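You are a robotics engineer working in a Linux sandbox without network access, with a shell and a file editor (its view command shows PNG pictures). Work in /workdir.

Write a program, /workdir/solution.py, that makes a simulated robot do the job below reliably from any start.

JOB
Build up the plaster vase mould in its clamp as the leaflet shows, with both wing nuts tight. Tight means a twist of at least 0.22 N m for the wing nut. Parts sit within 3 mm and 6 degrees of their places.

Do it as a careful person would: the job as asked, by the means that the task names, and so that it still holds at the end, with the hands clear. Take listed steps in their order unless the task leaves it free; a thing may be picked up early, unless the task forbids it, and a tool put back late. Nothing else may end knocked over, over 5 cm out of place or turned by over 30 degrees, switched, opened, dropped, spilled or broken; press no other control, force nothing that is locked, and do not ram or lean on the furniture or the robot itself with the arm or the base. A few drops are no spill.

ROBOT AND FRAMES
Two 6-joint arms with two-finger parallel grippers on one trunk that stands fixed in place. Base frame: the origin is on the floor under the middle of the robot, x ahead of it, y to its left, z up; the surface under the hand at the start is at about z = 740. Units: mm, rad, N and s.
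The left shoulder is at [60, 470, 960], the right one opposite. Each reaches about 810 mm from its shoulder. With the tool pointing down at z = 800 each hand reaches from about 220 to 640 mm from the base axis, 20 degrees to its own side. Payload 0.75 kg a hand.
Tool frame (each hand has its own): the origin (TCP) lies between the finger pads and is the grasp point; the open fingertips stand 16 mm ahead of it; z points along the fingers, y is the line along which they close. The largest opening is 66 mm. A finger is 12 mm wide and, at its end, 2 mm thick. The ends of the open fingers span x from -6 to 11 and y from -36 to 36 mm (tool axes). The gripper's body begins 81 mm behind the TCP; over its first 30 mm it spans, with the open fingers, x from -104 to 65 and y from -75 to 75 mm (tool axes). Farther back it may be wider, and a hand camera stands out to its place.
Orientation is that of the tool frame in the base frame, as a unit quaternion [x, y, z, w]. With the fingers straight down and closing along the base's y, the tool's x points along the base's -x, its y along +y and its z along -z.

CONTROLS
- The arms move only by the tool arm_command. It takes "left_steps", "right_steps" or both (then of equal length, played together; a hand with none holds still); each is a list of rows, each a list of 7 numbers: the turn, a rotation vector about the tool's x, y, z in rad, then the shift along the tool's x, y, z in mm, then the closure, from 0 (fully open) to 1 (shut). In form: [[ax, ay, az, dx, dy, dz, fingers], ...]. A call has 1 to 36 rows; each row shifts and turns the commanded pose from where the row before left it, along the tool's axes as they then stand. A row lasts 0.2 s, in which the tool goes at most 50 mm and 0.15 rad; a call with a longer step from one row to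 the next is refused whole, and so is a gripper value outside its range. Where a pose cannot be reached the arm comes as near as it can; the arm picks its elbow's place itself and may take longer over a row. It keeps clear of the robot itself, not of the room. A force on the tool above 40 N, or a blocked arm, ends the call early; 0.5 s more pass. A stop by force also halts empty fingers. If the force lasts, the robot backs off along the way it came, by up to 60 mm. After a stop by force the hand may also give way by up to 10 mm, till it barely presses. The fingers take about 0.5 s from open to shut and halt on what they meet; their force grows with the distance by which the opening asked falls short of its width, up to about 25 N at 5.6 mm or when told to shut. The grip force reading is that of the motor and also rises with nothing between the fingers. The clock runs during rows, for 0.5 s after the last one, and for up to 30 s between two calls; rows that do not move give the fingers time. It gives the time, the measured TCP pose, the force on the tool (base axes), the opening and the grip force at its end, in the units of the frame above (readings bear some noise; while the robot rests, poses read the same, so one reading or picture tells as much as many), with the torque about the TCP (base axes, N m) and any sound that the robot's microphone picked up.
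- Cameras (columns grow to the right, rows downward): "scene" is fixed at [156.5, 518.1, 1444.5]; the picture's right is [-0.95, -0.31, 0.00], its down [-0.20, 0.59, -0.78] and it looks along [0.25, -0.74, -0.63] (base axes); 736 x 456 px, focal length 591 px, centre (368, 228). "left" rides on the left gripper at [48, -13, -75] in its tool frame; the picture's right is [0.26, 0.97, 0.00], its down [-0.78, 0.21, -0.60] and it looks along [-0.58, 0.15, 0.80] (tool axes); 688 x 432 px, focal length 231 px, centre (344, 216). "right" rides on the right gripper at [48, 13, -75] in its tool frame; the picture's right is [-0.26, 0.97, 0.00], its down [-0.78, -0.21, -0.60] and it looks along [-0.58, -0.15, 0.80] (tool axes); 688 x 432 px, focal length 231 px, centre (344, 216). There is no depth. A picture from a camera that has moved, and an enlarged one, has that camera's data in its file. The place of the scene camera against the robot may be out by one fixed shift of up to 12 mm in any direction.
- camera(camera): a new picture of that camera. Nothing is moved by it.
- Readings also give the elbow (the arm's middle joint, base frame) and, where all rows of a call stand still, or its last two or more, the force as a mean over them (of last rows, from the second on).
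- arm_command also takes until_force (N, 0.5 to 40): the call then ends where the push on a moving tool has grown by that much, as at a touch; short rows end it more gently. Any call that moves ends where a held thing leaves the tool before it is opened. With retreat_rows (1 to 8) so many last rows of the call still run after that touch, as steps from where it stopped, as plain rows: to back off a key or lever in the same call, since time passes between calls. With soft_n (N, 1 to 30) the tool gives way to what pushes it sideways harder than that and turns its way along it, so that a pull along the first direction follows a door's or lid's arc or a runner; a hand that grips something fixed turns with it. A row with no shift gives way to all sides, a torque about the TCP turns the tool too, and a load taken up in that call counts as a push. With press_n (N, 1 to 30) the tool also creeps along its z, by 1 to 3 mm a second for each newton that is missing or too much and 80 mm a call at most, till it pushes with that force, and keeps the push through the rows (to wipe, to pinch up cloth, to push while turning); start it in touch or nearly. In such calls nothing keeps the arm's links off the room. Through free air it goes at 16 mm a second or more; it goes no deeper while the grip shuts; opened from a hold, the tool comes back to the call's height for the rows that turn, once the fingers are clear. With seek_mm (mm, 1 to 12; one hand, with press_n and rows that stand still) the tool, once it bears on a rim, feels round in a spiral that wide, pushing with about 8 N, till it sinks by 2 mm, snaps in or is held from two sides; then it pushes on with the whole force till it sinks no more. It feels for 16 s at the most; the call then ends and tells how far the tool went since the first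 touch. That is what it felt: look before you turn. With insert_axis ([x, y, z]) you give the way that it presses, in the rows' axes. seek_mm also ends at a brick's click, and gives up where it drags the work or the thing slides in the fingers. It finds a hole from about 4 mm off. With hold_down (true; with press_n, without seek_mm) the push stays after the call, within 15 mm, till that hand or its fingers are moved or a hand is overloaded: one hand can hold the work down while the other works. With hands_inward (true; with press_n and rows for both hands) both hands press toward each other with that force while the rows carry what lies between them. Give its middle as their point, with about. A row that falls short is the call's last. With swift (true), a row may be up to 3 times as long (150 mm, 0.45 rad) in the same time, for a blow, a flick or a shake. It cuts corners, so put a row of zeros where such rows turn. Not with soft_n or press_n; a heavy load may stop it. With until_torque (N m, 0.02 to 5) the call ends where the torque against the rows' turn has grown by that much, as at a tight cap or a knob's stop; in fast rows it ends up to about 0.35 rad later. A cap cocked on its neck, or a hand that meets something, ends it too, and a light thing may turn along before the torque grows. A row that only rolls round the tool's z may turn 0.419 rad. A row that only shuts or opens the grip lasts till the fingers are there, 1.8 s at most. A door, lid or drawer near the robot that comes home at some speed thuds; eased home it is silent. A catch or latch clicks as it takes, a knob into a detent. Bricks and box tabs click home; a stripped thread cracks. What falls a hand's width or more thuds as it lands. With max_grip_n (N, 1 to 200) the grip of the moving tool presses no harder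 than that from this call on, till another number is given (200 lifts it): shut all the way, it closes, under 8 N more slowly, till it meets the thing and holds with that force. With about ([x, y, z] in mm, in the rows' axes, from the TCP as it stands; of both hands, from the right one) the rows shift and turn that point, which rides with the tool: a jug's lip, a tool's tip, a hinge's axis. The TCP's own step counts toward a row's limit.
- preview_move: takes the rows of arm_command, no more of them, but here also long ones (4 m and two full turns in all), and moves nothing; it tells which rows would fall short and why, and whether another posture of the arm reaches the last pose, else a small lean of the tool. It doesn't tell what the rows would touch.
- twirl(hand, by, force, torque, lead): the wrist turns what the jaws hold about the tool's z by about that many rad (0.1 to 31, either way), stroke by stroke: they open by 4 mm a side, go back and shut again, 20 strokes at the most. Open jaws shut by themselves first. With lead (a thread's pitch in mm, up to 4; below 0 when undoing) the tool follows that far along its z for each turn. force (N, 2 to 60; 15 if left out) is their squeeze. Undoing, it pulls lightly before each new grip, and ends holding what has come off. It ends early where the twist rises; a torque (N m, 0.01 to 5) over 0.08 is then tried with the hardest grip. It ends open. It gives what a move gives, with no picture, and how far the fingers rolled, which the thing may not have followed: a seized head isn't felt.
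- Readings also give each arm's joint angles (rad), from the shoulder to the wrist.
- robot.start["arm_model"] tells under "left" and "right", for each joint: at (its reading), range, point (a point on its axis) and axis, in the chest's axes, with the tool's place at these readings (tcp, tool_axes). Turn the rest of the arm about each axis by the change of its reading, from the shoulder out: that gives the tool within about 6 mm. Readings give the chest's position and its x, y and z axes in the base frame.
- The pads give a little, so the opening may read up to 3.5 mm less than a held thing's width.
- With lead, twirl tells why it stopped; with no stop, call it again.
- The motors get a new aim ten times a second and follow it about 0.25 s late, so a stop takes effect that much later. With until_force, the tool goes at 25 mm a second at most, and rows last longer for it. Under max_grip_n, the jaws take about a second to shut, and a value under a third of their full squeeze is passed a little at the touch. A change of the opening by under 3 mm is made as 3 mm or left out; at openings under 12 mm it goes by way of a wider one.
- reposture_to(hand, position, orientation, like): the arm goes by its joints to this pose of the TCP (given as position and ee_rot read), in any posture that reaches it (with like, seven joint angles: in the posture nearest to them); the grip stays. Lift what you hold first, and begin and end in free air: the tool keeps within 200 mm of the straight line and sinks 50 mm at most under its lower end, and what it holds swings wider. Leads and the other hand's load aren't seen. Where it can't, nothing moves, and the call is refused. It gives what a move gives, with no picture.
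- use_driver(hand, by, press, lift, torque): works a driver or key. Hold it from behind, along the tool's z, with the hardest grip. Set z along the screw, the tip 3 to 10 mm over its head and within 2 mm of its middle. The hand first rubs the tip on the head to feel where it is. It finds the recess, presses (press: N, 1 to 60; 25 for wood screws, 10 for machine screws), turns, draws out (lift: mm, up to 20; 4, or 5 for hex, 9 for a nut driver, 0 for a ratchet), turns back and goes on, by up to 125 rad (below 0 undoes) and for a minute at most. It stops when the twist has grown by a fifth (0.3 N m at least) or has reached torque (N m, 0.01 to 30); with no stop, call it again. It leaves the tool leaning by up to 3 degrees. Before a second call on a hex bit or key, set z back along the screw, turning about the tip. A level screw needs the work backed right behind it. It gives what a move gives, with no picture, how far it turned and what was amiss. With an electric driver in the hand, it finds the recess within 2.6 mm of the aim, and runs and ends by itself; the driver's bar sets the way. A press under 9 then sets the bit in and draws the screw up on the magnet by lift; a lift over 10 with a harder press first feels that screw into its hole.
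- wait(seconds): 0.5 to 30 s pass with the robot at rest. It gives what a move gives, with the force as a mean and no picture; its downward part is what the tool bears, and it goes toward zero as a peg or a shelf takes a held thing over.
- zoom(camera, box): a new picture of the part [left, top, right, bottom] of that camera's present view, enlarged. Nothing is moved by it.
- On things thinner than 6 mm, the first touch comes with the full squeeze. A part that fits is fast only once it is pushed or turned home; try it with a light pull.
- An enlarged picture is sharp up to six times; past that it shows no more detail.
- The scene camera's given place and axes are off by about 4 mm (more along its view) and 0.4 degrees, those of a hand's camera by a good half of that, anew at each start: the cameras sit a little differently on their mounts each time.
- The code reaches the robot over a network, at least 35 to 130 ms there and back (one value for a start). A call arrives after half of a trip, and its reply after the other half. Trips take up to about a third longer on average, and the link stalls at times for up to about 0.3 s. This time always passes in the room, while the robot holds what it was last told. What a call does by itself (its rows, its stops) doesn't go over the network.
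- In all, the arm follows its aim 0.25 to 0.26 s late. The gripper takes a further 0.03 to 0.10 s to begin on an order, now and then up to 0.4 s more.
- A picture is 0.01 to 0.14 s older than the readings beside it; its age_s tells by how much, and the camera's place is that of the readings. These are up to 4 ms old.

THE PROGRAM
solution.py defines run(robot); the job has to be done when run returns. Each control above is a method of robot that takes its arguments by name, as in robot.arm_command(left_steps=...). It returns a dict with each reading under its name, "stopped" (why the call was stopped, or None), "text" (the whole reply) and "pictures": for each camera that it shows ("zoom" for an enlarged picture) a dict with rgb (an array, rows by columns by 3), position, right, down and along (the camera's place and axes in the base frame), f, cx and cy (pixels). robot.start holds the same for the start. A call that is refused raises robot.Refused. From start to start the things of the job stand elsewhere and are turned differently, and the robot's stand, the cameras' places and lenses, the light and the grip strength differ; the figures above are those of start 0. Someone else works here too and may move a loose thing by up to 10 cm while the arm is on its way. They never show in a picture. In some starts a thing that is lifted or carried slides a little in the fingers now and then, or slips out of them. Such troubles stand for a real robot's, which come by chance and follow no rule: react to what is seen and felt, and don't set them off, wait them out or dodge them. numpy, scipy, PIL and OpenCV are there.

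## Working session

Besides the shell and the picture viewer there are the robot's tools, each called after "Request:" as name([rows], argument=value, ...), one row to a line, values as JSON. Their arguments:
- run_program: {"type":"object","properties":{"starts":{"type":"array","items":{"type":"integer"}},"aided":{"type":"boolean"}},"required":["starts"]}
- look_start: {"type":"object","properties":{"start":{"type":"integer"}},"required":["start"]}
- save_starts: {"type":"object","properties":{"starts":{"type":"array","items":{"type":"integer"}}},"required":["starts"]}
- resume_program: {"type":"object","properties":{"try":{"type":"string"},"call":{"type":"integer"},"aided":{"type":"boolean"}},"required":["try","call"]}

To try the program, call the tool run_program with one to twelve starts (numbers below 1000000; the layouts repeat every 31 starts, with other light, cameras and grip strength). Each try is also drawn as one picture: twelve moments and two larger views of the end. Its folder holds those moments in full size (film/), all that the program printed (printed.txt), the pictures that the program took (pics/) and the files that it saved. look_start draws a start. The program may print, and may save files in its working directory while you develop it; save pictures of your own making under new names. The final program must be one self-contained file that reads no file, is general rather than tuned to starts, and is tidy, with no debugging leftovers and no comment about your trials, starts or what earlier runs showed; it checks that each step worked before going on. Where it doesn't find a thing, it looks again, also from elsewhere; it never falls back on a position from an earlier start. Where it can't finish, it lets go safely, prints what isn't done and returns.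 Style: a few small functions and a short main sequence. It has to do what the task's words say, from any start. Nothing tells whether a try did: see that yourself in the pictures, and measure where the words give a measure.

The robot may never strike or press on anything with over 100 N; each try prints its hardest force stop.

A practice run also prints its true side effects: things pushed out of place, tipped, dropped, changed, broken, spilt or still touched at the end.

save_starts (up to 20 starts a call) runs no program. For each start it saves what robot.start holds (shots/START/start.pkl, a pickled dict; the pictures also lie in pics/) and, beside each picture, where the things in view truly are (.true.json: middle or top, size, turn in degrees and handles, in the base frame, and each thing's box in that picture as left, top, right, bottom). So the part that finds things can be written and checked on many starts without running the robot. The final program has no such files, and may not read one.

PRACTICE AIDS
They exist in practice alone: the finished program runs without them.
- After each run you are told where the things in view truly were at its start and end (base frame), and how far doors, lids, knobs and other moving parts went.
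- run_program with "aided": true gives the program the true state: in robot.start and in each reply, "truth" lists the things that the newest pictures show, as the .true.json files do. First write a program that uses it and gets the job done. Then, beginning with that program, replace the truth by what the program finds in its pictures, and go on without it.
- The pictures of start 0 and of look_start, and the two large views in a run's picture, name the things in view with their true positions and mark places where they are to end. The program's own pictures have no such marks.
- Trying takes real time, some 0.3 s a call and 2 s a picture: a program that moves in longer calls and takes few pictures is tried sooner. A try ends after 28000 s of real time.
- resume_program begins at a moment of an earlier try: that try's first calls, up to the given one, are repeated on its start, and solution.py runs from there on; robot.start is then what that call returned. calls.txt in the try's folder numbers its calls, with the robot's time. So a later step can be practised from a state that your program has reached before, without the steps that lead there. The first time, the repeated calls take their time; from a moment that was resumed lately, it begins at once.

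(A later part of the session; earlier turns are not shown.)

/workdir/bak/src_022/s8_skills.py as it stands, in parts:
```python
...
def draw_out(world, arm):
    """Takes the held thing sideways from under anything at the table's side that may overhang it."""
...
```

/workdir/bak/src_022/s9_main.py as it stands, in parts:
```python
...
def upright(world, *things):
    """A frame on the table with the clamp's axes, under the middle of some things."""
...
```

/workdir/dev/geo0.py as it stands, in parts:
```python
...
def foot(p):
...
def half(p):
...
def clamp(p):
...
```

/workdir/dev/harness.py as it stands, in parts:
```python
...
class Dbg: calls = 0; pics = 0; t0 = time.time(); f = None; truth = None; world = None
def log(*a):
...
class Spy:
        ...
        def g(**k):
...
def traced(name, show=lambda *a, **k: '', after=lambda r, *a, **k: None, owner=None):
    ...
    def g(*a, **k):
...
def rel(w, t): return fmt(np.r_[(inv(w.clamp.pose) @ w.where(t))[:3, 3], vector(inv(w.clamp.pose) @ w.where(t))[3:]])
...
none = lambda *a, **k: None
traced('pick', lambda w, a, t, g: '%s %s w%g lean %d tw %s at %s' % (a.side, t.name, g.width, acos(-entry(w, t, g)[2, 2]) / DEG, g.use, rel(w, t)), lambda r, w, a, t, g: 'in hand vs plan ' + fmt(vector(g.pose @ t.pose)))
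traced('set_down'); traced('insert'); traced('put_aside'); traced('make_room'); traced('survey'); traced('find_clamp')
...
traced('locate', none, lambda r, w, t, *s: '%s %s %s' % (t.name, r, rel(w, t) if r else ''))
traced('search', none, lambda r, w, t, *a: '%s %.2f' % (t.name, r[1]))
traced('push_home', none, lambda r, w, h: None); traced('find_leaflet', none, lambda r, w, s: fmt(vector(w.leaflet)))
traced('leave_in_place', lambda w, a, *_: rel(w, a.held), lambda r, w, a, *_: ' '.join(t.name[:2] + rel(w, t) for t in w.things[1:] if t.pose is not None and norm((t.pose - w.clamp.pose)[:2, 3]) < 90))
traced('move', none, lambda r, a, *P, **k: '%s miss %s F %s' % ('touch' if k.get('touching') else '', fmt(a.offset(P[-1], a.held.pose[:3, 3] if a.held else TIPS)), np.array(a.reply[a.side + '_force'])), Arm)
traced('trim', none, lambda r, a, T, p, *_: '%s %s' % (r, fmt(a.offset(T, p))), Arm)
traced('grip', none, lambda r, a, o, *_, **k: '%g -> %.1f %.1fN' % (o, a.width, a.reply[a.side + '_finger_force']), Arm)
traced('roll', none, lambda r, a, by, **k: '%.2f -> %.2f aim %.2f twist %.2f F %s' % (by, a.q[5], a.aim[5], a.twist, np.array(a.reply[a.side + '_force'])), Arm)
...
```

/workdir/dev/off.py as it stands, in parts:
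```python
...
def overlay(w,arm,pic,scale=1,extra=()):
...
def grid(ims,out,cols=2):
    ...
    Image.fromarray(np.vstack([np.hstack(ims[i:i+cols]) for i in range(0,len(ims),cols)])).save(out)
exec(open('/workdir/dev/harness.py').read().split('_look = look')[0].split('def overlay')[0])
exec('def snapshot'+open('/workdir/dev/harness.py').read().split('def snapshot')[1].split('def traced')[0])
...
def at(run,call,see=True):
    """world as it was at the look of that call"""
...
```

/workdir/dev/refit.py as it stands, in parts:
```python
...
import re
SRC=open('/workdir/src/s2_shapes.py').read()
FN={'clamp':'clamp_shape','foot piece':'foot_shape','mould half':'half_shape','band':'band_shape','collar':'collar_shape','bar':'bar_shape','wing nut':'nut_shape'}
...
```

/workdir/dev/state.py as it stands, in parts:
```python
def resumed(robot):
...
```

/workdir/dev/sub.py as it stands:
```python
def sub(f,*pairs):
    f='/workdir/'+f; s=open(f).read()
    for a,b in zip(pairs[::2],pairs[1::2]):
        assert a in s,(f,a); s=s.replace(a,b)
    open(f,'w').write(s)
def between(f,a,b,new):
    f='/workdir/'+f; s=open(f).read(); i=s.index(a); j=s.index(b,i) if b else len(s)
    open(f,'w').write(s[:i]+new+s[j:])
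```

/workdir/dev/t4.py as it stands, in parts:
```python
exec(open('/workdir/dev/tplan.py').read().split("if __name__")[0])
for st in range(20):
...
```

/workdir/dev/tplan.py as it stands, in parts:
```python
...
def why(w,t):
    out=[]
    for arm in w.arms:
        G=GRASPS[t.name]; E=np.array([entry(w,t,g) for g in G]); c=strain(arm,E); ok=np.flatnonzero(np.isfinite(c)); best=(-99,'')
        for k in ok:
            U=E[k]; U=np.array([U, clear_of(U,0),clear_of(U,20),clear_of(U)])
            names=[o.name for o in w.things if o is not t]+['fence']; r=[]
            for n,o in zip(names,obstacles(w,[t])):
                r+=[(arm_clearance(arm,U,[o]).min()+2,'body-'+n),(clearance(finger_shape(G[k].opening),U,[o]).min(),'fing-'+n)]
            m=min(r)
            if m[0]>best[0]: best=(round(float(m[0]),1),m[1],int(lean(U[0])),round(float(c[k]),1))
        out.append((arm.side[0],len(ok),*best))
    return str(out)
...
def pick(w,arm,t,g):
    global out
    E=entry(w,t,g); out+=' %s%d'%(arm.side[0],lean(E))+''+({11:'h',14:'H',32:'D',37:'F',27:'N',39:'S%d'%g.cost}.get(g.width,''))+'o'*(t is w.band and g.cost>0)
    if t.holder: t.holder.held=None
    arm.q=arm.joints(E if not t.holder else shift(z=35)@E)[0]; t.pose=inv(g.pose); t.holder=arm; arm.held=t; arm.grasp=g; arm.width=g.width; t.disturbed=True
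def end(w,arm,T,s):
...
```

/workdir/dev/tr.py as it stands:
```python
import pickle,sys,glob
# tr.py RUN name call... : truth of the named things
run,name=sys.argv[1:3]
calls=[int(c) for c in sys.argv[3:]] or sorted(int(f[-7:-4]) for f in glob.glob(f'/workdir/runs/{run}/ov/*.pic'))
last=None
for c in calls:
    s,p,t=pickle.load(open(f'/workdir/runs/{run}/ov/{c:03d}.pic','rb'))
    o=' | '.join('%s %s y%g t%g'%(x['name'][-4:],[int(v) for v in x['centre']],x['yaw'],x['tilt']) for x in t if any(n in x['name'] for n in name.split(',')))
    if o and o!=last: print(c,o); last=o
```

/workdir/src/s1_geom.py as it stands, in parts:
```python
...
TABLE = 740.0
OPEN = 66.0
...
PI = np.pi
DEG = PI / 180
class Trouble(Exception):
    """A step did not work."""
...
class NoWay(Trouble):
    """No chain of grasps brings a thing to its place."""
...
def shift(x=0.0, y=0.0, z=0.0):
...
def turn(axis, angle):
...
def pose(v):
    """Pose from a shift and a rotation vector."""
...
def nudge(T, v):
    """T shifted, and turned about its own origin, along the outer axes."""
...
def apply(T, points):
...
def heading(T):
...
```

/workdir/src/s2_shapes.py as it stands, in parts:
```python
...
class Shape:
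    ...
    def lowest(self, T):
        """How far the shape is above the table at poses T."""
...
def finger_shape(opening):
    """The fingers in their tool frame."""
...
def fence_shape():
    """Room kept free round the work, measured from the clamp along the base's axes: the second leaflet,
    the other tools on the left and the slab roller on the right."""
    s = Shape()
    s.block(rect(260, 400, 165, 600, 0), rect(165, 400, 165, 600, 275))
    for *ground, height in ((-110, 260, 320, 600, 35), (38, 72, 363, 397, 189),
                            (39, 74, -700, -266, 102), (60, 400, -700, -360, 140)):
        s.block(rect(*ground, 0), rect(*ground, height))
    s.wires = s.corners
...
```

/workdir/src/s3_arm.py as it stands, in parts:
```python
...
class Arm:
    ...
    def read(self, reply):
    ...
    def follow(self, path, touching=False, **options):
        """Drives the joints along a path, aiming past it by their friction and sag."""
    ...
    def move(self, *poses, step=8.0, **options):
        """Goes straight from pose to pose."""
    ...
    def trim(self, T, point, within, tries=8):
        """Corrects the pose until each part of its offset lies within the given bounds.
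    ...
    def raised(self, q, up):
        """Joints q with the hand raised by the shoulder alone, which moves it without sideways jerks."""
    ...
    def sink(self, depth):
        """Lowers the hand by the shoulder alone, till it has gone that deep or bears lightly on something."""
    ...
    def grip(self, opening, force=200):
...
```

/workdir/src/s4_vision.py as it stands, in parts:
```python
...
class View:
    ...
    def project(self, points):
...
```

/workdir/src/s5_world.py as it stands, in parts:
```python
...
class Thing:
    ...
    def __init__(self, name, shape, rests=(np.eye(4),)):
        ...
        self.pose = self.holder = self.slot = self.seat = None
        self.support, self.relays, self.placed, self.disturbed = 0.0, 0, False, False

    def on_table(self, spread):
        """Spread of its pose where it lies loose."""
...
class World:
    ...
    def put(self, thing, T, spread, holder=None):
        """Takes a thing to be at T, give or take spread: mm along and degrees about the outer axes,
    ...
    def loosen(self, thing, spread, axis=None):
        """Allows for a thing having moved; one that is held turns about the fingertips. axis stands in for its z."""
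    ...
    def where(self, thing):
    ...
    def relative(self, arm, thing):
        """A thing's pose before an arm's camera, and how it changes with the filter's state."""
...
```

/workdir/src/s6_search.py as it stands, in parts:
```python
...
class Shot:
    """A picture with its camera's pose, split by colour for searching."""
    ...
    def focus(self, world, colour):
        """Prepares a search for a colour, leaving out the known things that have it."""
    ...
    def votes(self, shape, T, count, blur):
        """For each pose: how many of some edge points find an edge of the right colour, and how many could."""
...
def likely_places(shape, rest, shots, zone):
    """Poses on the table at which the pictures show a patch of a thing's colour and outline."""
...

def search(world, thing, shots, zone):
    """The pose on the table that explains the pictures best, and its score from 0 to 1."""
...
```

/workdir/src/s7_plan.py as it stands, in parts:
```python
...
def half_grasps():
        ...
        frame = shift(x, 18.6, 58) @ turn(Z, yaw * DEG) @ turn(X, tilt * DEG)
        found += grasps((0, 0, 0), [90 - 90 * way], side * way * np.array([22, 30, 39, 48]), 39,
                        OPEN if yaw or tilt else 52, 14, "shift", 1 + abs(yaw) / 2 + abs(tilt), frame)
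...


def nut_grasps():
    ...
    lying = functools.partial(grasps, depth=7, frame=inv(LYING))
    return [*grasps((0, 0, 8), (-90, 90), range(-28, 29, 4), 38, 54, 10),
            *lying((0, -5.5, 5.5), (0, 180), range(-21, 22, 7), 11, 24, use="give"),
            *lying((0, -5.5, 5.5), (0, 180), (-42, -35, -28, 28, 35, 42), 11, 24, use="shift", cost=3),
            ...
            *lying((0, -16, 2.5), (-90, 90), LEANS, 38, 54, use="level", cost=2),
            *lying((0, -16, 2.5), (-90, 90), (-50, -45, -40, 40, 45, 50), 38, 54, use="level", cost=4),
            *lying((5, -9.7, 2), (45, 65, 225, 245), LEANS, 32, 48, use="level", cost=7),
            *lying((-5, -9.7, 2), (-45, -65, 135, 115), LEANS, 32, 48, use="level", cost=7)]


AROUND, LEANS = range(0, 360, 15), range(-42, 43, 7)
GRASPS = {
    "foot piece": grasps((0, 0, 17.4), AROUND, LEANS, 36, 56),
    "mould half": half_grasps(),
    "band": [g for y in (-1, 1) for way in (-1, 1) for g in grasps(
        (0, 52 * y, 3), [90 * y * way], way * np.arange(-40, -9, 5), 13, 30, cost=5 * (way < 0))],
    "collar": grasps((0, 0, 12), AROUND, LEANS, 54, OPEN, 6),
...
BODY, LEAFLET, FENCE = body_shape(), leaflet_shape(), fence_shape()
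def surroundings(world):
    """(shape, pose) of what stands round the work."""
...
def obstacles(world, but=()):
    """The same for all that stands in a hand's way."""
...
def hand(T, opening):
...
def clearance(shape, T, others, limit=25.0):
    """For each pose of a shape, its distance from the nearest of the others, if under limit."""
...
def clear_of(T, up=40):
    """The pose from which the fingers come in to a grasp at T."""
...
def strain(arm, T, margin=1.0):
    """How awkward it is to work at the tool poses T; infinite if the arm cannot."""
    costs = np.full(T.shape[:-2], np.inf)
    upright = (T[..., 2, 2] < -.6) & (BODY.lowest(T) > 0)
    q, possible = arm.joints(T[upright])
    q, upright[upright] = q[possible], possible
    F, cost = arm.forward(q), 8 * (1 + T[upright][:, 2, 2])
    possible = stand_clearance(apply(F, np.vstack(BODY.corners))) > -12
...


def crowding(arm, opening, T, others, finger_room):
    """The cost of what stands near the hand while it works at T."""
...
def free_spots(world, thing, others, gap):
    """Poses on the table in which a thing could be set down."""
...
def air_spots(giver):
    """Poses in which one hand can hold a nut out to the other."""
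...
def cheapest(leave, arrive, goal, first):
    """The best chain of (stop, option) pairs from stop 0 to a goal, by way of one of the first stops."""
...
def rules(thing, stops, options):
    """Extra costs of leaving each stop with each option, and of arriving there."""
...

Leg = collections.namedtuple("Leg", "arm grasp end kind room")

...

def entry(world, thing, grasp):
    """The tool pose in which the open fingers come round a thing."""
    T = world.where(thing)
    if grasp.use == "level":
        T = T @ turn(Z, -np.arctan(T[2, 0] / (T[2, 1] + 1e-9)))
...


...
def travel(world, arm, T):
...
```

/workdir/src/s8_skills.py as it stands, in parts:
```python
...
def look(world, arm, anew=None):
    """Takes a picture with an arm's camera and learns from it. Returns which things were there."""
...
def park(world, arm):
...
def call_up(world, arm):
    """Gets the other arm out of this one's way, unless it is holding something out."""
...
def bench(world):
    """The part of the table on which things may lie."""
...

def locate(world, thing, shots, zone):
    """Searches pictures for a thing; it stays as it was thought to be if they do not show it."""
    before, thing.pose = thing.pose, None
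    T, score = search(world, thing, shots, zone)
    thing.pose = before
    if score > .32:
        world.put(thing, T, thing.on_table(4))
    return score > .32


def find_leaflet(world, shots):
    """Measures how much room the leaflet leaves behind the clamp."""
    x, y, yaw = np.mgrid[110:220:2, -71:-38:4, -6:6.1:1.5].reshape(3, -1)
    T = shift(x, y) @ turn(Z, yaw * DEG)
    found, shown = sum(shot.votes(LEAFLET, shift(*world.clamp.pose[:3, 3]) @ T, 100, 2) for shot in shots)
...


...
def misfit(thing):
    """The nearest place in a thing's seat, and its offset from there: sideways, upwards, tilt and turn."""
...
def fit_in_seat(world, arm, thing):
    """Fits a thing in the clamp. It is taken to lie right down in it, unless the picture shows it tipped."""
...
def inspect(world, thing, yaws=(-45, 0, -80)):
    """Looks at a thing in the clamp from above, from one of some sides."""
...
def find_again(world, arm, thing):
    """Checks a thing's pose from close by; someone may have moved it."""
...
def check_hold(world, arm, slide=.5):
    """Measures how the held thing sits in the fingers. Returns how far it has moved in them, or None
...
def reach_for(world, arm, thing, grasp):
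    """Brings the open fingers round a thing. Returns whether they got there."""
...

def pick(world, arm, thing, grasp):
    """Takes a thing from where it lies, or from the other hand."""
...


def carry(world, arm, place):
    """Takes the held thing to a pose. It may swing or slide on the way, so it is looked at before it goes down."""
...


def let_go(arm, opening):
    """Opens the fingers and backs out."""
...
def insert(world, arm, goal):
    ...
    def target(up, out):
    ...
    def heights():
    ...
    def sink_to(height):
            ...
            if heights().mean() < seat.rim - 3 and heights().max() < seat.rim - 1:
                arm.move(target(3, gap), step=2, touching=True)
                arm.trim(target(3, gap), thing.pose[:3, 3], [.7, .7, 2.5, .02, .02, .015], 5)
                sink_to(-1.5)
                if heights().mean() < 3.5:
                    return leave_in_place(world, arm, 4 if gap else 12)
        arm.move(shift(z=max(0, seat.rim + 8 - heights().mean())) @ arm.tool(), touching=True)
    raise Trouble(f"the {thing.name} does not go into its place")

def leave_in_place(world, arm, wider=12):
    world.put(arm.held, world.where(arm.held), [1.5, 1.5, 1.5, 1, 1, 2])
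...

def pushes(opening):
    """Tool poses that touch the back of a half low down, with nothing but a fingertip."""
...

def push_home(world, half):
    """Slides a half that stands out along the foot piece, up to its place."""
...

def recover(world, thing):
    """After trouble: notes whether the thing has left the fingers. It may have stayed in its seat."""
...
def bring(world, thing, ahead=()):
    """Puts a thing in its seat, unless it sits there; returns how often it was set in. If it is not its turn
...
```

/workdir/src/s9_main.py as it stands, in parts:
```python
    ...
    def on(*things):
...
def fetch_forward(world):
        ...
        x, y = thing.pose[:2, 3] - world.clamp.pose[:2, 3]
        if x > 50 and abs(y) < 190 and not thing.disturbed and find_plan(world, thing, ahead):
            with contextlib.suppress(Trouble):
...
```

```bash
cd /workdir && grep -h " search " runs/031_start*/log.txt | awk '{n=$3" "$4; v=$NF; if (NF==4) n=$3; a[n]=a[n]" "v} END{for (k in a) print k":"a[k]}' | cut -c1-330; python3 - <<'E'
exec(open('dev/sub.py').read())
sub('src/s2_shapes.py','((-110, 260, 320, 600, 35),','((-175, 260, 316, 600, 35),')
# ---- grasps
sub('src/s7_plan.py','np.array([22, 30, 39, 48]), 39,','np.array([22, 30, 39, 48]), 37,',
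'''    return [*grasps((0, 0, 8), (-90, 90), range(-28, 29, 4), 38, 54, 10),
''','''    across = [g for side in (-1, 1) for yaw in (44, 54, 64) for g in lying(
        (5 * side, -9.7, 2), (side * yaw, side * yaw + 180), LEANS, 32, 48, depth=13, use="level", cost=7 + abs(yaw - 54) / 3)]
    return [*grasps((0, 0, 8), (-90, 90), range(-28, 29, 4), 38, 54, 10),
''',''' use="level", cost=4),
            *lying((5, -9.7, 2), (45, 65, 225, 245), LEANS, 32, 48, use="level", cost=7),
            *lying((-5, -9.7, 2), (-45, -65, 135, 115), LEANS, 32, 48, use="level", cost=7)]''',''' use="level", cost=4),
            *across]''',
'''    upright = (T[..., 2, 2] < -.6) & (BODY.lowest(T) > 0)
''','''    upright = (T[..., 2, 2] < -.6) & (BODY.lowest(T) > 0)
    if not upright.any():
        return costs
''')
between('src/s7_plan.py','Leg = collections','def entry(','''def worthwhile(world, thing):
    """The (arm, grasp) pairs to plan with: the plain ones, and a few awkward ones that get at the thing where it lies."""
    def gets_at(arm, grasp):
        T = entry(world, thing, grasp)
        return strain(arm, T[None])[0] < np.inf and crowding(arm, grasp.opening, T, others, others) < np.inf

    others, grasps = obstacles(world, [thing]), sorted(GRASPS[thing.name], key=lambda grasp: grasp.cost)
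    plain = [(arm, g) for g in grasps for arm in world.arms if g.use != "shift" or g.cost < 4]
    if thing.holder:
        return [*plain, (thing.holder, thing.holder.grasp._replace(pose=inv(thing.pose), cost=0))]
    awkward = ((arm, g) for g in grasps for arm in world.arms if g.use == "shift" and g.cost >= 4 and gets_at(arm, g))
    return [*plain, *itertools.islice(awkward, 20)]


Leg = collections.namedtuple("Leg", "arm grasp end kind room")


def plan(world, thing, direct=True, ahead=()):
    """The first leg of the best way to bring a thing to its seat, by way of the table or the other hand if
    need be; unless direct it leads to the table, clear of the (shape, pose) that will be there (ahead).
    Gives the arm, the grasp, the thing's pose at the leg's end, the kind of that stop, and the room
    that the whole way needs."""
    holder, options = thing.holder, worthwhile(world, thing)
    now, loose = obstacles(world, [thing]), obstacles(world, [thing, *(t for t in world.things if t.placed)])
    stops = [(world.where(thing), "start", holder.sign if holder and holder.grasp.use == "give" else 0)]
    stops += [(T, "goal", 0) for T in thing.seat.on() @ thing.seat.places]
    if thing in world.nuts:
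        stops += [(T, "air", arm.sign) for arm in world.arms for T in air_spots(arm)]

    def tool(stop, k):
        return stops[stop][0] @ options[k][1].pose if stop else entry(world, thing, options[k][1])

    def crowded(stop, k, k_before):
        (place, kind, giver), (arm, grasp) = stops[stop], options[k]
        others = now + [(shape, U) for shape, U in ahead if shape.colour and kind != "start"]
        if giver == -arm.sign:
            others += hand(tool(stop, k_before), options[k_before][1].width)
        if kind == "start" and finger_shape(grasp.opening).lowest(tool(stop, k)) < .3:
            return np.inf
        seated = kind == "goal" or kind == "start" and thing.placed and grasp.use == "final"
        extra = 2 * grasp.cost * (kind == "goal")
        if kind == "goal" and thing in world.nuts:
            extra += min(strain(arm, (place @ turn(Z, -.8) @ grasp.pose)[None], .5)[0], 30)
        return extra + crowding(arm, grasp.opening, tool(stop, k), others, loose if seated else others)

    for gap in (0, 20.0, 9.0)[not direct:]:
        stops += [(T, "table", 0) for T in free_spots(world, thing, now + list(ahead), gap)] if gap else []
        places, kind, _ = (np.array(column) for column in zip(*stops))
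        leave, arrive = rules(thing, stops, options)
        cost, wanted, checked = np.full(leave.shape, np.inf), np.isfinite(np.minimum(leave, arrive)), set()
        for k, (arm, grasp) in enumerate(options):
            T = np.array([tool(0, k), *places[1:] @ grasp.pose])
            cost[wanted[:, k], k] = strain(arm, T[wanted[:, k]]) + 1
        if holder:
            cost[1:, -1], cost[0, -1] = strain(holder, T[1:], .2), 0
            checked.add((0, len(options) - 1))
        first = direct | (kind == "table")
        while not checked.issuperset(chain := cheapest(leave + cost, arrive + cost, kind == "goal", first)):
            for pair, before in zip(chain, [(0, -1), *chain]):
                cost[pair] += 0 if pair in checked else crowded(*pair, before[1]) - 1
            checked.update(chain)
        if chain and (gap or sum(cost[pair] for pair in chain) < 9 * len(chain)):
            needed = [(thing.shape, stops[stop][0]) for stop, _ in chain[1::2]]
            needed += [part for pair in chain for part in hand(tool(*pair), options[pair[1]][1].opening)]
            return Leg(*options[chain[1][1]], *stops[chain[1][0]][:2], needed)
    raise NoWay(f"found no way to move the {thing.name}")


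''')
sub('src/s7_plan.py','T = np.array([tool(0, k), *places[1:] @ grasp.pose])','T = np.concatenate([[tool(0, k)], places[1:] @ grasp.pose])')
# ---- search
between('src/s6_search.py','def search(',None,'''def mishaps(world, thing):
    """How a thing that has fallen may lie: leaning on something or on top of it, a half also on its end."""
    tipped = [turn(axis, angle) for axis in (X, Y) for angle in (-.17, .17)]
    T = np.array(tipped + [turn(Y, PI / 2), turn(Y, -PI / 2)] * (thing in world.halves)) @ thing.rests[0]
    return [*shift(z=-thing.shape.lowest(shift(z=TABLE) @ T)) @ T, shift(z=15) @ thing.rests[0]]


def search(world, thing, shots, zone, fallen=False):
    """The pose on the table that explains the pictures best, and its score from 0 to 1."""
    shape, random = thing.shape, np.random.default_rng(0)
    for shot in shots:
        shot.focus(world, shape.colour)

    def best(T, count, blur, keep):
        found, shown = sum(shot.votes(shape, T, count, blur) for shot in shots)
        score = found / (shown + .06 * count)
        return T[np.argsort(-score)[:keep]], score.max()

    rests = mishaps(world, thing) if fallen else thing.rests[:None if thing.disturbed else 1]
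    T = np.concatenate([best(likely_places(shape, rest, shots, zone), 60, 3, 150)[0] for rest in rests])
    spread = np.array([1, 1, .6 * fallen, fallen, fallen, 1]) * np.repeat([1, 1.5 / shape.radius], 3)
    for count, blur, keep, step in np.repeat([(60, 3, 150, 3), (100, 2, 40, 1.5), (200, 1.5, 10, .8)], 1 + 2 * fallen, 0):
        T = best(T, int(count), blur, int(keep))[0]
        T = np.concatenate([T, nudge(np.repeat(T, 16, 0), random.normal(size=(16 * len(T), 6)) * step * spread)])
    T, score = best(T, 400, 1.2, 1)
    return T[0], score
''')
between('src/s8_skills.py','def locate(','def find_leaflet','''def locate(world, thing, shots, zone):
    """Searches pictures for a thing; it stays as it was thought to be if they do not show it."""
    before, thing.pose = thing.pose, None
    T, score = search(world, thing, shots, zone)
    U, rival = search(world, thing, shots, zone, fallen=True) if thing.disturbed and score < .42 else (T, 0)
    thing.pose = before
    if rival > max(.42, score + .12):
        world.put(thing, U, [4, 4, 3, 4, 4, 4])
    elif score > .32:
        world.put(thing, T, thing.on_table(4))
    return thing.pose is not before


''')
E
cat > /tmp/a.py <<'E'
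exec(open('/workdir/dev/off.py').read())
run='031_start44'
cs=sorted(int(f[-7:-4]) for f in glob.glob(f'/workdir/runs/{run}/ov/*.pkl'))
for lo,hi in ((118,137),(138,157),(158,177)):
    shots=[]
    for c in cs:
        if lo<=c<=hi: w,arm,pic=at(run,c); shots.append(Shot(w,arm,bench(w)))
    h=[t for t in w.things if t.pose is None][0]
    for f in (False,True):
        t0=time.time(); T,s=search(w,h,shots,bench(w),f); print(f,'%.2f'%s,apply(T,np.array([[0,18,40.]]))[0],heading(T)/DEG,np.arccos(T[2,2])/DEG,time.time()-t0)
E
export OMP_NUM_THREADS=1 OPENBLAS_NUM_THREADS=1; python3 /tmp/a.py
```

```text
wing nut: 0.50 0.43 0.52 0.45 0.43 0.45 0.50 0.48 0.49 0.56 0.56 0.48 0.45 0.43 0.48 0.28 0.25 0.31 0.49 0.40 0.39 0.49 0.51 0.56 0.55 0.55 0.48 0.53 0.45 0.45 0.50 0.55 0.49 0.46 0.40 0.49 0.55 0.49 0.48 0.53 0.50 0.48 0.53 0.48 0.54 0.54 0.44 0.47 0.56
foot piece: 0.54 0.57 0.60 0.56 0.54 0.55 0.54 0.57 0.54 0.53 0.57 0.57 0.63
band: 0.62 0.61 0.63 0.67 0.60 0.66 0.64 0.60 0.63 0.65 0.64 0.65
clamp: 0.47 0.58 0.56 0.56 0.54 0.56 0.59 0.52 0.45 0.59 0.54 0.61
mould half: 0.40 0.41 0.44 0.43 0.49 0.46 0.49 0.43 0.44 0.39 0.48 0.44 0.48 0.40 0.49 0.36 0.43 0.41 0.45 0.44 0.50 0.29 0.30 0.31 0.46 0.43 0.43 0.41
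collar: 0.57 0.67 0.65 0.66 0.59 0.62 0.65 0.63 0.66 0.72 0.65 0.70
bar: 0.75 0.79 0.84 0.83 0.80 0.83 0.83 0.76 0.79 0.85 0.83 0.82
False 0.29 [285.6 253.  780. ] 84.16791275917812 0.0 4.383194208145142
True 0.37 [293.4 259.1 788.3] 86.31611155354054 20.09072067715092 16.17037796974182
False 0.30 [284.6 257.3 780. ] 85.45445783930003 0.0 4.062911510467529
True 0.42 [285.  252.9 785.7] 84.56684652607396 6.276104310059527 16.46086883544922
False 0.31 [284.6 248.5 780. ] 85.64930149938243 0.0 3.9640488624572754
True 0.41 [284.5 253.4 784.8] 86.11260377895576 7.429671319865384 16.070783138275146
```

```bash
cd /workdir && python3 - <<'E'
exec(open('dev/sub.py').read())
sub('src/s8_skills.py','rival > max(.42, score + .12)','rival > max(.36, score + .08)')
between('src/s8_skills.py','def pick(','def carry(','''def grips(world, thing, grasp, width):
    """Whether the fingers have closed on a thing well enough to lift it. Any hold will do to shift a nut.
    A half that is taken askew turns towards the pads with each try, and is only lifted askew in the end."""
    if grasp.use == "shift" and thing in world.halves:
        return -6.5 < width - grasp.width < 1.2 + thing.misses ** 2
    return width > 4 if only_shifts(world, thing, grasp) else -6.5 < width - grasp.width < 5 + grasp.cost


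def only_shifts(world, thing, grasp):
    return thing in world.nuts and grasp.cost > 4


def pick(world, arm, thing, grasp, lift=30):
    """Takes a thing from where it lies, or from the other hand."""
    giver, placed = thing.holder, thing.placed
    if reach_for(world, arm, thing, grasp):
        T, lay = arm.tool(), world.where(thing)
        arm.grip(0)
        if grips(world, thing, grasp, arm.width):
            arm.held, arm.grasp, thing.disturbed, thing.placed = thing, grasp, True, False
            world.put(thing, inv(T) @ lay, [1.5, 1, 1.5, 2.5, 6, 3], arm)
            world.loosen(thing, [0] * 6 + [min(20, 2 * grasp.cost) * (grasp.use != "final")], T[2, :3])
            if giver:
                giver.held = None
                giver.grip(giver.width + 10)
                giver.move(giver.tool() @ shift(z=-50), step=5)
                park(world, giver)
            arm.move(shift(z=lift) @ arm.tool(), step=6)
            if check_hold(world, arm) is not None or giver or only_shifts(world, thing, grasp) and arm.width > 4:
                if clearance(thing.shape, world.where(thing)[None], surroundings(world))[0] < 6:
                    draw_out(world, arm)
                return
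            arm.move(T, step=4, touching=True)
            world.put(thing, lay, thing.on_table(3))
    let_go(arm, grasp.opening)
    thing.disturbed, thing.placed, thing.misses = True, placed, thing.misses + 1
    world.loosen(thing, thing.on_table(5))
    find_again(world, arm, thing)
    raise Trouble(f"the fingers missed the {thing.name}")


''')
sub('src/s5_world.py','self.support, self.relays, self.placed, self.disturbed = 0.0, 0, False, False','self.support, self.relays, self.misses, self.placed, self.disturbed = 0.0, 0, 0, False, False')
sub('src/s9_main.py','and not thing.disturbed and','and not thing.relays and')
sub('src/s8_skills.py','''                arm.move(target(3, gap), step=2, touching=True)
                arm.trim(target(3, gap), thing.pose[:3, 3], [.7, .7, 2.5, .02, .02, .015], 5)
                sink_to(-1.5)
                if heights().mean() < 3.5:
                    return leave_in_place(world, arm, 4 if gap else 12)
''','''                if not gap:
                    arm.move(target(3, 0), step=2, touching=True)
                    arm.trim(target(3, 0), thing.pose[:3, 3], [.7, .7, 2.5, .02, .02, .015], 5)
                sink_to(-1.5)
                if heights().mean() < 3.5:
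                    return leave_in_place(world, arm, cramped=gap > 0)
''')
between('src/s8_skills.py','def leave_in_place(','def pushes','''def leave_in_place(world, arm, cramped=False):
    """Lets go of a thing in its seat. Where it is cramped, the hand first stops pressing, so that it does not drop."""
    if cramped:
        arm.follow(arm.raised(arm.q, [.3]), touching=True)
    world.put(arm.held, world.where(arm.held), [1.5, 1.5, 1.5, 1, 1, 2])
    arm.held.placed = True
    let_go(arm, arm.width + (4 if cramped else 12))


''')
between('src/s8_skills.py','def push_home(','def recover','''def push_home(world, half, gap):
    """Pushes a half along the foot piece up to its place. Returns whether a hand could get behind it."""
    def tool(push, out):
        return misfit(half)[0] @ shift(y=out) @ push

    others, ways_in = obstacles(world), pushes(14)
    options = [(cost, arm, push) for arm in world.arms for cost, push in
               zip(strain(arm, tool(ways_in, 0)) + strain(arm, tool(ways_in, gap + 12)), ways_in) if cost < np.inf]
    options = [(cost + 3 * crowding(arm, 14, tool(push, gap + 12), others, others), arm, push)
               for cost, arm, push in sorted(options, key=lambda option: option[0])[:60]]
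    cost, arm, push = min(options, key=lambda option: option[0], default=(np.inf,) * 3)
    if cost < np.inf:
        call_up(world, arm)
        arm.closure = 1 - 14 / OPEN
        travel(world, arm, clear_of(tool(push, gap + 12), 20))
        look(world, arm)
        arm.move(tool(push, gap + 10), step=5)
        look(world, arm)
        arm.move(tool(push, 2), step=2, touching=True)
        arm.trim(tool(push, 0), np.array([0, 0, 16.44]), [.6, 3, 3, .05, .05, .05], 5)
        arm.move(tool(push, 12), clear_of(tool(push, 12), 20), step=4, touching=True)
        world.put(half, misfit(half)[0], [2, 2, .3, .3, .3, 2])
    return cost < np.inf


def draw_home(world, half):
    """Takes a half with one finger in its neck, and draws it along the foot piece up to its place."""
    place, others = misfit(half)[0], obstacles(world, [half])
    loose = obstacles(world, [thing for thing in world.things if thing.placed])
    options = [(strain(arm, (half.pose @ g.pose)[None])[0] + crowding(arm, g.opening, half.pose @ g.pose, others, loose), arm, g)
               for arm in world.arms for g in GRASPS[half.name] if g.use == "final"]
    cost, arm, grasp = min(options, key=lambda option: option[0])
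    if cost < np.inf:
        pick(world, arm, half, grasp, lift=1)
        T = shift(z=1) @ place @ inv(half.pose)
        arm.move(T, step=1, touching=True)
        arm.trim(T, half.pose[:3, 3], [.6, .6, 2, .02, .02, .015], 5)
        arm.sink(2.5)
        leave_in_place(world, arm)


def sits(world, thing, ease):
    """Whether a thing is right in its place, a half after sliding it home. In doubt it is looked at from a second side."""
    for yaws in [(-45, 0, -80), (-80, 0, -45)] * (1 + (thing in world.halves)):
        place, off = misfit(thing)
        gap = (inv(place) @ thing.pose)[1, 3]
        if thing in world.halves and 1.8 < gap < 22 and off[2] < 5 and not push_home(world, thing, gap):
            draw_home(world, thing)
        inspect(world, thing, yaws)
        if thing in world.nuts or (misfit(thing)[1] < [min(thing.seat.tolerance + ease, 3), 2.8, 3.5, 4]).all():
            return True
    return False


''')
sub('dev/harness.py',"traced('push_home', none, lambda r, w, h: None);","traced('push_home', none, lambda r, w, h, g: '%s %.1f' % (r, g)); traced('draw_home');",
"traced('leave_in_place', lambda w, a, *_: rel(w, a.held), lambda r, w, a, *_:","traced('leave_in_place', lambda w, a, *_, **k: rel(w, a.held) + str(a.tool()[:3, 3]), lambda r, w, a, *_, **k:",
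"'%g -> %.1f %.1fN' % (o, a.width, a.reply[a.side + '_finger_force'])","'%g -> %.1f %.1fN %s' % (o, a.width, a.reply[a.side + '_finger_force'], a.tool()[:3, 3])",
"traced('pick', lambda w, a, t, g:","traced('pick', lambda w, a, t, g, **k:","lambda r, w, a, t, g: 'in hand","lambda r, w, a, t, g, **k: 'in hand",
"lambda r, w, t, *a: '%s %.2f' % (t.name, r[1])","lambda r, w, t, *a, **k: '%s %.2f %s' % (t.name, r[1], k or '')")
sub('dev/tplan.py',"39:'S%d'%g.cost}.get(g.width,'')","}.get(g.width,'')+('S%d'%g.cost)*(g.use=='shift' and t in w.halves)")
E
./build.sh dev/harness.py dev/x1.py; export OMP_NUM_THREADS=1 OPENBLAS_NUM_THREADS=1; cat > dev/mem.py <<'E'
import subprocess,resource,sys
print(subprocess.run(['python3',*sys.argv[1:]],capture_output=True,text=True).stdout, resource.getrusage(resource.RUSAGE_CHILDREN).ru_maxrss/1e3,'MB')
E
python3 dev/mem.py dev/tplan.py 1 13 5 6 & python3 dev/mem.py dev/tplan.py 7 17 0 2; wait; cat dev/x5.py dev/res.py
```

```text
2005 solution.py
7 |fo !found no way|*ba l0/0T r21/21T l7/7|mo l0F/0T l18F/18|mo l12F/12|ba r10/10T l10/10|co l14/14|ba l16/16|wi l7h/45A r33/12T r28/28 sr22|wi l50/40T l4/4 sl4 sr22 203
17 |fo r7/7|mo l22FS8/22T r22FS1/22T r24F/24|mo !found no way FAIL found no way to move the mould half 99
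0 |*wi r21h/21L|fo r0/0|mo l18F/18T r18F/18|mo l25FS14/25T r18F/18|ba r10/10|co r14/14|ba r0/0|wi l0h/45A r33/12 sr0|wi l7h/45A r37/8 sr8 sr0 56
2 |*wi r35D/35L|fo r7/7|mo l18F/18T r24F/24|mo l24F/24|ba r10/10|co l21/21|ba r16/16|wi l0h/45A r33/12 sr2|wi l21h/21L r0h/45A l37/8 sl8 sr2 74
 385.748 MB
1 |*wi r21H/21L|fo r7/7|mo l36F/36T r18F/18|mo l0F/0T r39FS1/39T r0F/0|ba r10/10|co r21/21|ba r16/16|wi l21h/45A r34/12 sr2|wi l0h/45A r33/12T r28/28 sl22 sr2 130
13 |*wi r21h/21L|fo r0/0|mo l39FS16/39T l30F/30|mo l18F/18|ba r10/10|co l21/21|ba r16/16|wi r0h/0L l0h/45A r33/12 sr2|wi r0h/45A l37/8 sl8 sr2 64
5 |*co l14/14T|*wi l28D/28L|fo r7/7|mo l30F/30|mo l0F/0T l24F/24|ba r10/10|co l21/21|ba r16/16|wi l0h/45A r33/12 sr2|wi l7h/7L r0h/45A l37/8 sl8 sr2 147
6 |*wi r28H/28L|*wi l35D/35L|fo r7/7|mo l0F/0T r30FS1/30T r18F/18|mo r0F/0|ba r10/10|co l42/42|ba r16/16|wi l0h/45A r33/12 sr2|wi l0h/45A r33/12T r28/28 sl22 sr2 112
 311.052 MB
def run(robot):
    w = resumed(robot)
    try:
        if not w.foot.placed: fetch_forward(w); bring(w, w.foot)
        if not any(h.placed or h.holder for h in w.halves): fetch_forward(w)
        if not w.band.placed and not w.band.holder: close_mould(w)
        for thing in w.band, w.collar, w.bar:
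            if not thing.placed: bring(w, thing)
        for nut in w.nuts:
            if not nut.placed or nut.pose[2, 3] > 894.9: fasten(w, nut, .4)
        log('DONE t%d' % (time.time() - Dbg.t0)); print('DONE')
    except Exception:
        log('FAILED', traceback.format_exc()); print(traceback.format_exc()[-100:])
    for arm in w.arms: withdraw(w, arm)
"""res.py RUN CALL: writes dev/state.py with that saved state, for resume_program"""
import pickle,sys,base64,zlib,os
import numpy as np
run,call=sys.argv[1],int(sys.argv[2])
S=pickle.load(open('/workdir/runs/009_start1/log.pkl','rb'))['start']
S={k:v for k,v in S.items() if k not in('truth','text')}; S['pictures']={k:{a:b for a,b in v.items() if a!='rgb'} for k,v in S['pictures'].items()}
f=f'/workdir/runs/{run}/state{call:03d}.pkl'
if not os.path.exists(f): f=f'/workdir/runs/{run}/ov/{call:03d}.pkl'
blob=base64.b64encode(zlib.compress(pickle.dumps((S,pickle.load(open(f,'rb')))))).decode()
open('/workdir/dev/state.py','w').write(f'''
def resumed(robot):
    import base64, zlib, types
    S, state = pickle.loads(zlib.decompress(base64.b64decode("{blob}")))
    w = World(types.SimpleNamespace(start=S)); restore(w, state); w.robot = Spy(robot); Dbg.world = w
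    for a in w.arms:
        a.robot = w.robot; q = a.q; a.read(robot.start)
        if abs(q - a.q).max() > .01: a.aim = a.q + a.sag + a.PLAY * a.way
    return w
''')
```

```bash
cd /workdir && export OMP_NUM_THREADS=1 OPENBLAS_NUM_THREADS=1; python3 -m cProfile -s cumtime dev/tplan.py 1 | head -40 | cut -c1-130
```

```text
1 |*wi r21H/21L|fo r7/7|mo l36F/36T r18F/18|mo l0F/0T r39FS1/39T r0F/0|ba r10/10|co r21/21|ba r16/16|wi l21h/45A r34/12 sr2|wi l0h
         37919499 function calls (37904466 primitive calls) in 162.564 seconds

   Ordered by: cumulative time

   ncalls  tottime  percall  cumtime  percall filename:lineno(function)
    399/1    0.018    0.000  162.577  162.577 {built-in method builtins.exec}
        1    0.000    0.000  162.577  162.577 tplan.py:1(<module>)
        1    0.000    0.000  160.779  160.779 s9_main.py:61(build)
       32    1.955    0.061  160.644    5.020 s7_plan.py:203(plan)
       11    0.000    0.000  136.237   12.385 tplan.py:40(bring)
       11    0.003    0.000  136.237   12.385 s8_skills.py:474(bring)
    15938    3.018    0.000   71.553    0.004 s7_plan.py:115(strain)
        1    0.000    0.000   59.688   59.688 s9_main.py:42(close_mould)
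        3    0.000    0.000   53.610   17.870 s9_main.py:53(fasten)
    13791    1.361    0.000   52.807    0.004 s3_arm.py:67(joints)
    35914    4.567    0.000   48.266    0.001 s3_arm.py:49(slack)
     2985    1.146    0.000   44.296    0.015 s7_plan.py:82(clearance)
       17    0.026    0.002   40.392    2.376 s7_plan.py:140(free_spots)
    58022    7.342    0.000   35.192    0.001 s3_arm.py:27(frames)
    82126   29.079    0.000   29.529    0.000 s1_geom.py:79(apply)
     1484    0.040    0.000   28.579    0.019 s7_plan.py:133(crowding)
    33616   15.077    0.000   27.646    0.001 s2_shapes.py:89(gaps)
     1250    0.029    0.000   24.936    0.020 s7_plan.py:218(crowded)
        2    0.000    0.000   24.463   12.232 s8_skills.py:450(find_plan)
        2    0.000    0.000   22.807   11.403 s9_main.py:28(fetch_forward)
     1484    0.106    0.000   19.479    0.013 s7_plan.py:100(arm_clearance)
   408382    7.996    0.000   19.156    0.000 s1_geom.py:49(turn)
   143789    5.653    0.000   17.997    0.000 numeric.py:1556(cross)
    16580    0.056    0.000   15.678    0.001 s7_plan.py:215(tool)
    16350    0.262    0.000   15.637    0.001 s7_plan.py:254(entry)
   740676   15.564    0.000   15.564    0.000 {method 'reduce' of 'numpy.ufunc' objects}
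    16382    0.061    0.000   15.157    0.001 s5_world.py:60(where)
     8332    0.169    0.000   15.102    0.002 s3_arm.py:62(tool)
   253709    2.913    0.000   15.016    0.000 s1_geom.py:42(shift)
   517210    3.856    0.000   13.557    0.000 numeric.py:1482(moveaxis)
    20624    0.059    0.000   11.258    0.001 s3_arm.py:36(forward)
    26083    4.555    0.000   10.549    0.000 s3_arm.py:39(inverse)
   662224    4.682    0.000    9.849    0.000 _shape_base_impl.py:1211(tile)
   244039    0.442    0.000    8.804    0.000 {method 'all' of 'numpy.ndarray' objects}
```

```bash
cd /workdir && python3 - <<'E'
exec(open('dev/sub.py').read())
sub('src/s7_plan.py','''def entry(world, thing, grasp):
    """The tool pose in which the open fingers come round a thing."""
    T = world.where(thing)
''','''def entry(T, grasp):
    """The tool pose in which the open fingers come round a thing at T."""
''','T = entry(world, thing, grasp)','T = entry(thing.pose, grasp)','else entry(world, thing, options[k][1])','else entry(stops[0][0], options[k][1])')
sub('src/s8_skills.py','entry(world, thing, grasp)','entry(world.where(thing), grasp)')
sub('dev/harness.py','entry(w, t, g)','entry(w.where(t), g)')
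sub('dev/tplan.py','entry(w,t,g)','entry(w.where(t),g)')
E
cat > dev/x7.py <<'E'
def run(robot):
    w = resumed(robot)
    try:
        if w.halves[1].placed: bring(w, w.halves[0]); bring(w, w.halves[1])
        else: bring(w, w.halves[1]); bring(w, w.halves[0])
        log('DONE t%d' % (time.time() - Dbg.t0)); print('DONE')
    except Exception:
        log('FAILED', traceback.format_exc()); print(traceback.format_exc()[-100:])
E
python3 dev/res.py 031_start36 190 && ./build.sh dev/harness.py dev/state.py dev/x7.py
```

```text
2008 solution.py
```

Request:
resume_program(try="031_start36", call=190, aided=true)

```text
start 36: the program ran to its end; ended at 696 s after 42 calls; force stops 0; side effects: none; picture: runs/032_start36/film.png
truly, at the start (base frame, mm): plaster foot piece middle [518.0, -220.0, 754.0], turned -3.0 degrees; plaster mould half middle [534.0, 228.0, 780.0], turned 15.0 degrees; plaster mould half middle [355.0, 188.0, 780.0], turned 144.0 degrees; mould band middle [302.0, -197.0, 748.0], turned -19.0 degrees; plaster pouring collar middle [551.0, 125.0, 754.0], turned 136.0 degrees; clamp bar middle [295.0, 18.0, 747.0], turned 86.0 degrees; wing nut middle [270.0, 228.0, 748.0], turned 117.0 degrees; wing nut middle [546.0, 16.0, 748.0], turned -123.0 degrees; drilled post middle [495.0, 350.0, 838.0], turned -90.0 degrees; firing rod middle [355.0, 311.0, 763.0], turned 0.0 degrees; firing rod middle [355.0, 351.0, 763.0], turned 0.0 degrees; rod rest middle [400.0, 350.0, 753.0], turned -90.0 degrees; firing rod middle [355.0, 391.0, 763.0], turned 0.0 degrees; square foot middle [420.0, 510.0, 759.0], turned -90.0 degrees; mould leaflet middle [713.0, -82.0, 873.0], turned -89.0 degrees
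truly, at the end (base frame, mm): plaster foot piece middle [439.0, -30.0, 772.0], turned 90.0 degrees; plaster mould half middle [457.0, -30.0, 816.0], turned -90.0 degrees; plaster mould half middle [419.0, -30.0, 816.0], turned 90.0 degrees; mould band middle [302.0, -197.0, 748.0], turned -19.0 degrees; plaster pouring collar middle [279.0, 173.0, 754.0], turned 180.0 degrees; clamp bar middle [295.0, 18.0, 747.0], turned 86.0 degrees; wing nut middle [270.0, 228.0, 748.0], turned 117.0 degrees; wing nut middle [527.0, 26.0, 748.0], turned -10.0 degrees; firing rod middle [355.0, 391.0, 763.0], turned 0.0 degrees; firing rod middle [355.0, 351.0, 763.0], turned 0.0 degrees; firing rod middle [355.0, 311.0, 763.0], turned 0.0 degrees; mould leaflet middle [713.0, -82.0, 873.0], turned -89.0 degrees; drilled post middle [495.0, 350.0, 838.0], turned -90.0 degrees; rod rest middle [400.0, 350.0, 753.0], turned -90.0 degrees; square foot middle [420.0, 510.0, 759.0], turned -90.0 degrees
truly, parts that move: brown post carton front top flap turns from 90 (shut) to 0 (open) degrees: 0 at the start, 0 to 0 on the way, 0 at the end; brown post carton left top flap turns from 90 (shut) to 0 (open) degrees: 0 at the start, 0 to 0 on the way, 0 at the end
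DONE
```

```bash
cd /workdir; cut -c1-160 runs/032_start36/log.txt | grep -v " look "; python3 dev/tr.py 032_start36 half,piece
```

```text
190 SAVED 190
190 BRING mould half t588
191   travel [ 0.2 -1.2  1.  -0.  -0.   0.2]
192   inspect mould half [  -0.2   -2.9   36.     0.3   -0.2 -179.8] [3.6 0.  0.2 0.2] s0.94
192   push_home False 3.6
192 DRAW_HOME  t597
192 PICK right mould half w27 lean 10 tw final at [  -0.2   -2.9   36.     0.3   -0.2 -179.8] t597
193   travel [-0.1  0.   1.3 -0.  -0.4 -0.2]
195   move  miss [-1.7  0.2 -0.2  0.1  0.2 -0. ] F [2.9 2.1 3. ]
197   move  miss [ 0.7 -1.3 -1.  -0.   0.3 -0.1] F [1.8 1.5 3.4]
197   trim True [ 0.7 -1.3 -1.  -0.   0.3 -0.1]
198   move  miss [ 1.2 -1.1  0.4 -0.1 -0.2 -0.3] F [2.4 3.5 3.5]
199   grip 0 -> 28.0 29.3N [461.8 -32.6 854.3]
200   move  miss [ 0.1  0.1  0.9  0.   0.  -0.1] F [-6.4 -6.7 -2.1]
201   check_hold 5.1 [ -2.7  -1.6  34.8   3.2   0.4 178.5]
201   pick in hand vs plan [ 3.1 -1.  -0.9  0.1 -2.3 -2.2]
202   move touch miss [-1.9  1.8  1.3  0.2 -0.1  0.6] F [10.4 10.5 -0.8]
205   trim True [-0.1  0.5  0.5 -0.3 -0.1 -0.5]
206   sink 2.5 [  -0.2    0.7   35.5    0.6    0.1 -179.5] F [2.4 1.7 5.8]
206 LEAVE_IN_PLACE [  -0.2    0.7   35.5    0.6    0.1 -179.5][460.2 -32.5 854.8] t628
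207   grip 39.6 -> 39.9 0.0N [460.2 -32.5 855.3]
208   move  miss [-0.4  2.5  4.   0.4 -0.3  0.4] F [-1.1 -0.9 -3.8]
208   leave_in_place fo[-0.2  0.2 18.1 -0.  -0.  -0.1] mo[ 0.3 -0.9 36.3 -0.2 -0.1 -0.5] mo[  -0.2    0.7   35.5    0.6    0.1 -179.5]
210   travel [ 0.2  0.4 -2.7 -0.6  0.1 -0. ]
211   inspect mould half [  0.9  -2.2  36.   -0.3   0.1 180. ] [2.5 0.  0.2 0. ] s0.97
211   push_home False 2.3
211 DRAW_HOME  t644
211 PICK right mould half w27 lean 10 tw final at [  0.9  -2.2  36.   -0.3   0.1 180. ] t644
213   travel [ 0.4 -0.4 -0.4  0.3  0.3 -0.2]
215   move  miss [-0.3 -0.3  2.6  0.3 -0.2  0.1] F [11.8 11.9  0.5]
217   move  miss [ 1.1 -1.1 -1.  -0.4  0.  -0.2] F [-2.7 -3.2  1.4]
217   trim True [ 1.1 -1.1 -1.  -0.4  0.  -0.2]
218   move  miss [-1.   0.6 -1.1  0.2  0.2  0.2] F [-6.8 -7.1  1. ]
219   grip 0 -> 27.3 29.2N [462.3 -32.7 855.6]
220   move  miss [ 0.3  0.3  0.6  0.1 -0.1 -0. ] F [-10.1  -9.7  -3.4]
221   check_hold 1.0 [   0.1   -0.5   35.9   -0.4    0.6 -179.7]
221   pick in hand vs plan [ 0.2 -1.6 -1.1 -0.5 -0.2  0.3]
222   move touch miss [-1.  -0.1  1.5  0.1  0.3  0.1] F [11.8 10.7 -1.5]
223   trim True [-0.3  0.5  1.5  0.   0.  -0. ]
226   sink 2.5 [ -0.2  -0.6  35.2  -0.2   0.  179.9] F [2.1 1.6 8.7]
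226 LEAVE_IN_PLACE [ -0.2  -0.6  35.2  -0.2   0.  179.9][460.8 -33.6 855. ] t680
227   grip 39.3 -> 39.2 0.2N [460.6 -33.8 855.3]
228   move  miss [ 0.1  2.4  2.7  0.4 -0.4  0.1] F [-2.  -2.1 -4.2]
228   leave_in_place fo[ 0.1  0.3 18.3 -0.  -0.2  0. ] mo[ 0.2 -0.5 36.3 -0.1 -0.1 -0.3] mo[ -0.2  -0.6  35.2  -0.2   0.  179.9]
229   travel [-0.9 -0.1 -3.  -0.3  0.4  0.4]
230   inspect mould half [  0.3  -1.7  36.   -0.3   0.1 179.9] [1.8 0.  0.2 0.1] s0.96
230   sits mould half True [1.8 0.  0.2 0.1]
230 SAVED 230
230 BRING mould half t695
231   travel [ 0.7  1.   0.2 -0.  -0.  -0.2]
232   inspect mould half [ 0.2  1.1 36.   0.2 -0.1  0.2] [0.9 0.  0.2 0.2] s0.86
232   sits mould half True [0.9 0.  0.2 0.2]
232 DONE t703
192 iece [441, -30, 772] y90 t0 | half [461, -31, 816] y-90 t0 | half [423, -30, 816] y90 t0
201 iece [440, -30, 772] y90 t0 | half [459, -30, 816] y-91 t0 | half [422, -30, 816] y89 t0
211 iece [439, -29, 772] y90 t0 | half [457, -29, 816] y-90 t0 | half [420, -30, 816] y90 t0
230 iece [439, -30, 772] y90 t0 | half [457, -30, 816] y-90 t0 | half [419, -30, 816] y90 t0
```

```bash
cd /workdir && export OMP_NUM_THREADS=1 OPENBLAS_NUM_THREADS=1; grep " look " runs/032_start36/log.txt | cut -c1-150; cat > /tmp/a.py <<'E'
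exec(open('/workdir/dev/off.py').read())
ims=[]
for run,c in (('032_start36',192),('032_start36',211)):
    w,arm,pic=at(run,c); h=w.halves[0]; fit_in_seat(w,arm,h); print(h.pose[:3,3],w.clamp.pose[:3,3],w.foot.pose[:3,3],w.halves[1].pose[:3,3])
    u=arm.view.project(apply(w.relative(arm,h)[0],np.array([[0,0,50.]])))[0]
    for im in (cv2.resize(np.asarray(pic['rgb']),None,fx=3,fy=3,interpolation=cv2.INTER_CUBIC),overlay(w,arm,pic,3)): ims.append(cv2.getRectSubPix(im,(640,520),tuple(map(float,u*3))))
grid(ims,'pics/m.png')
E
python3 /tmp/a.py
```

```text
192 look r mo93 mo91 fo91 cl93 ba97 wi96 co99 wi75 dtool [-0.6  0.2 -0.5  0.1 -0.1 -0.1] 
194 look r mo89 mo93 fo100 wi71 cl94 ba100 ba97 dtool [-0.1 -0.3 -0.6 -0.   0.2  0.1] 
196 look r mo84 mo83 fo100 wi85 cl89 ba100 ba100 dtool [-0.1  0.4 -0.   0.1 -0.1  0.1] 
201 look r mo83 mo84 fo100 wi89 cl87 ba100 dtool [-0.3 -0.3  0.1 -0.1 -0.1 -0.1] dheld[ 2.  -2.5 -1.2 -0.1 -2.2 -1.9]
211 look r mo90 mo96 fo72 cl!48 wi59 ba!41 co53 dtool [-3.5  0.5 -0.5  0.   0.   0.3] 
214 look r mo89 mo92 fo77 wi54 cl!47 ba98 ba100 dtool [-6.1 -0.5  0.6  0.2 -0.5 -0.1] 
216 look r mo90 mo80 fo89 wi54 cl!34 ba97 ba98 dtool [ 0.5 -0.   0.2  0.   0.   0. ] 
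221 look r mo81 mo86 fo85 wi56 cl57 ba99 dtool [ 0.7 -0.4  0.5 -0.1 -0.  -0.1] dheld[ 0.8 -0.3 -0.1 -0.3 -0.4  0.1]
230 look r mo91 mo94 fo82 cl72 ba!25 wi!48 co!42 wi!38 dtool [-2.7  0.9 -0.9 -0.4 -0.  -0.2] 
232 look r mo88 mo88 fo90 cl57 ba!30 co68 wi70 dtool [ 0.1  0.6 -0.3 -0.1 -0.  -0.3] 
[440.7 -29.4 776.1] [437.7 -29.2 740.1] [436.7 -29.5 758.4] [438.8 -28.7 776.1]
[439.7 -28.3 776.1] [437.5 -29.3 740.1] [437.3 -29.5 758.3] [438.3 -29.  776.3]
```

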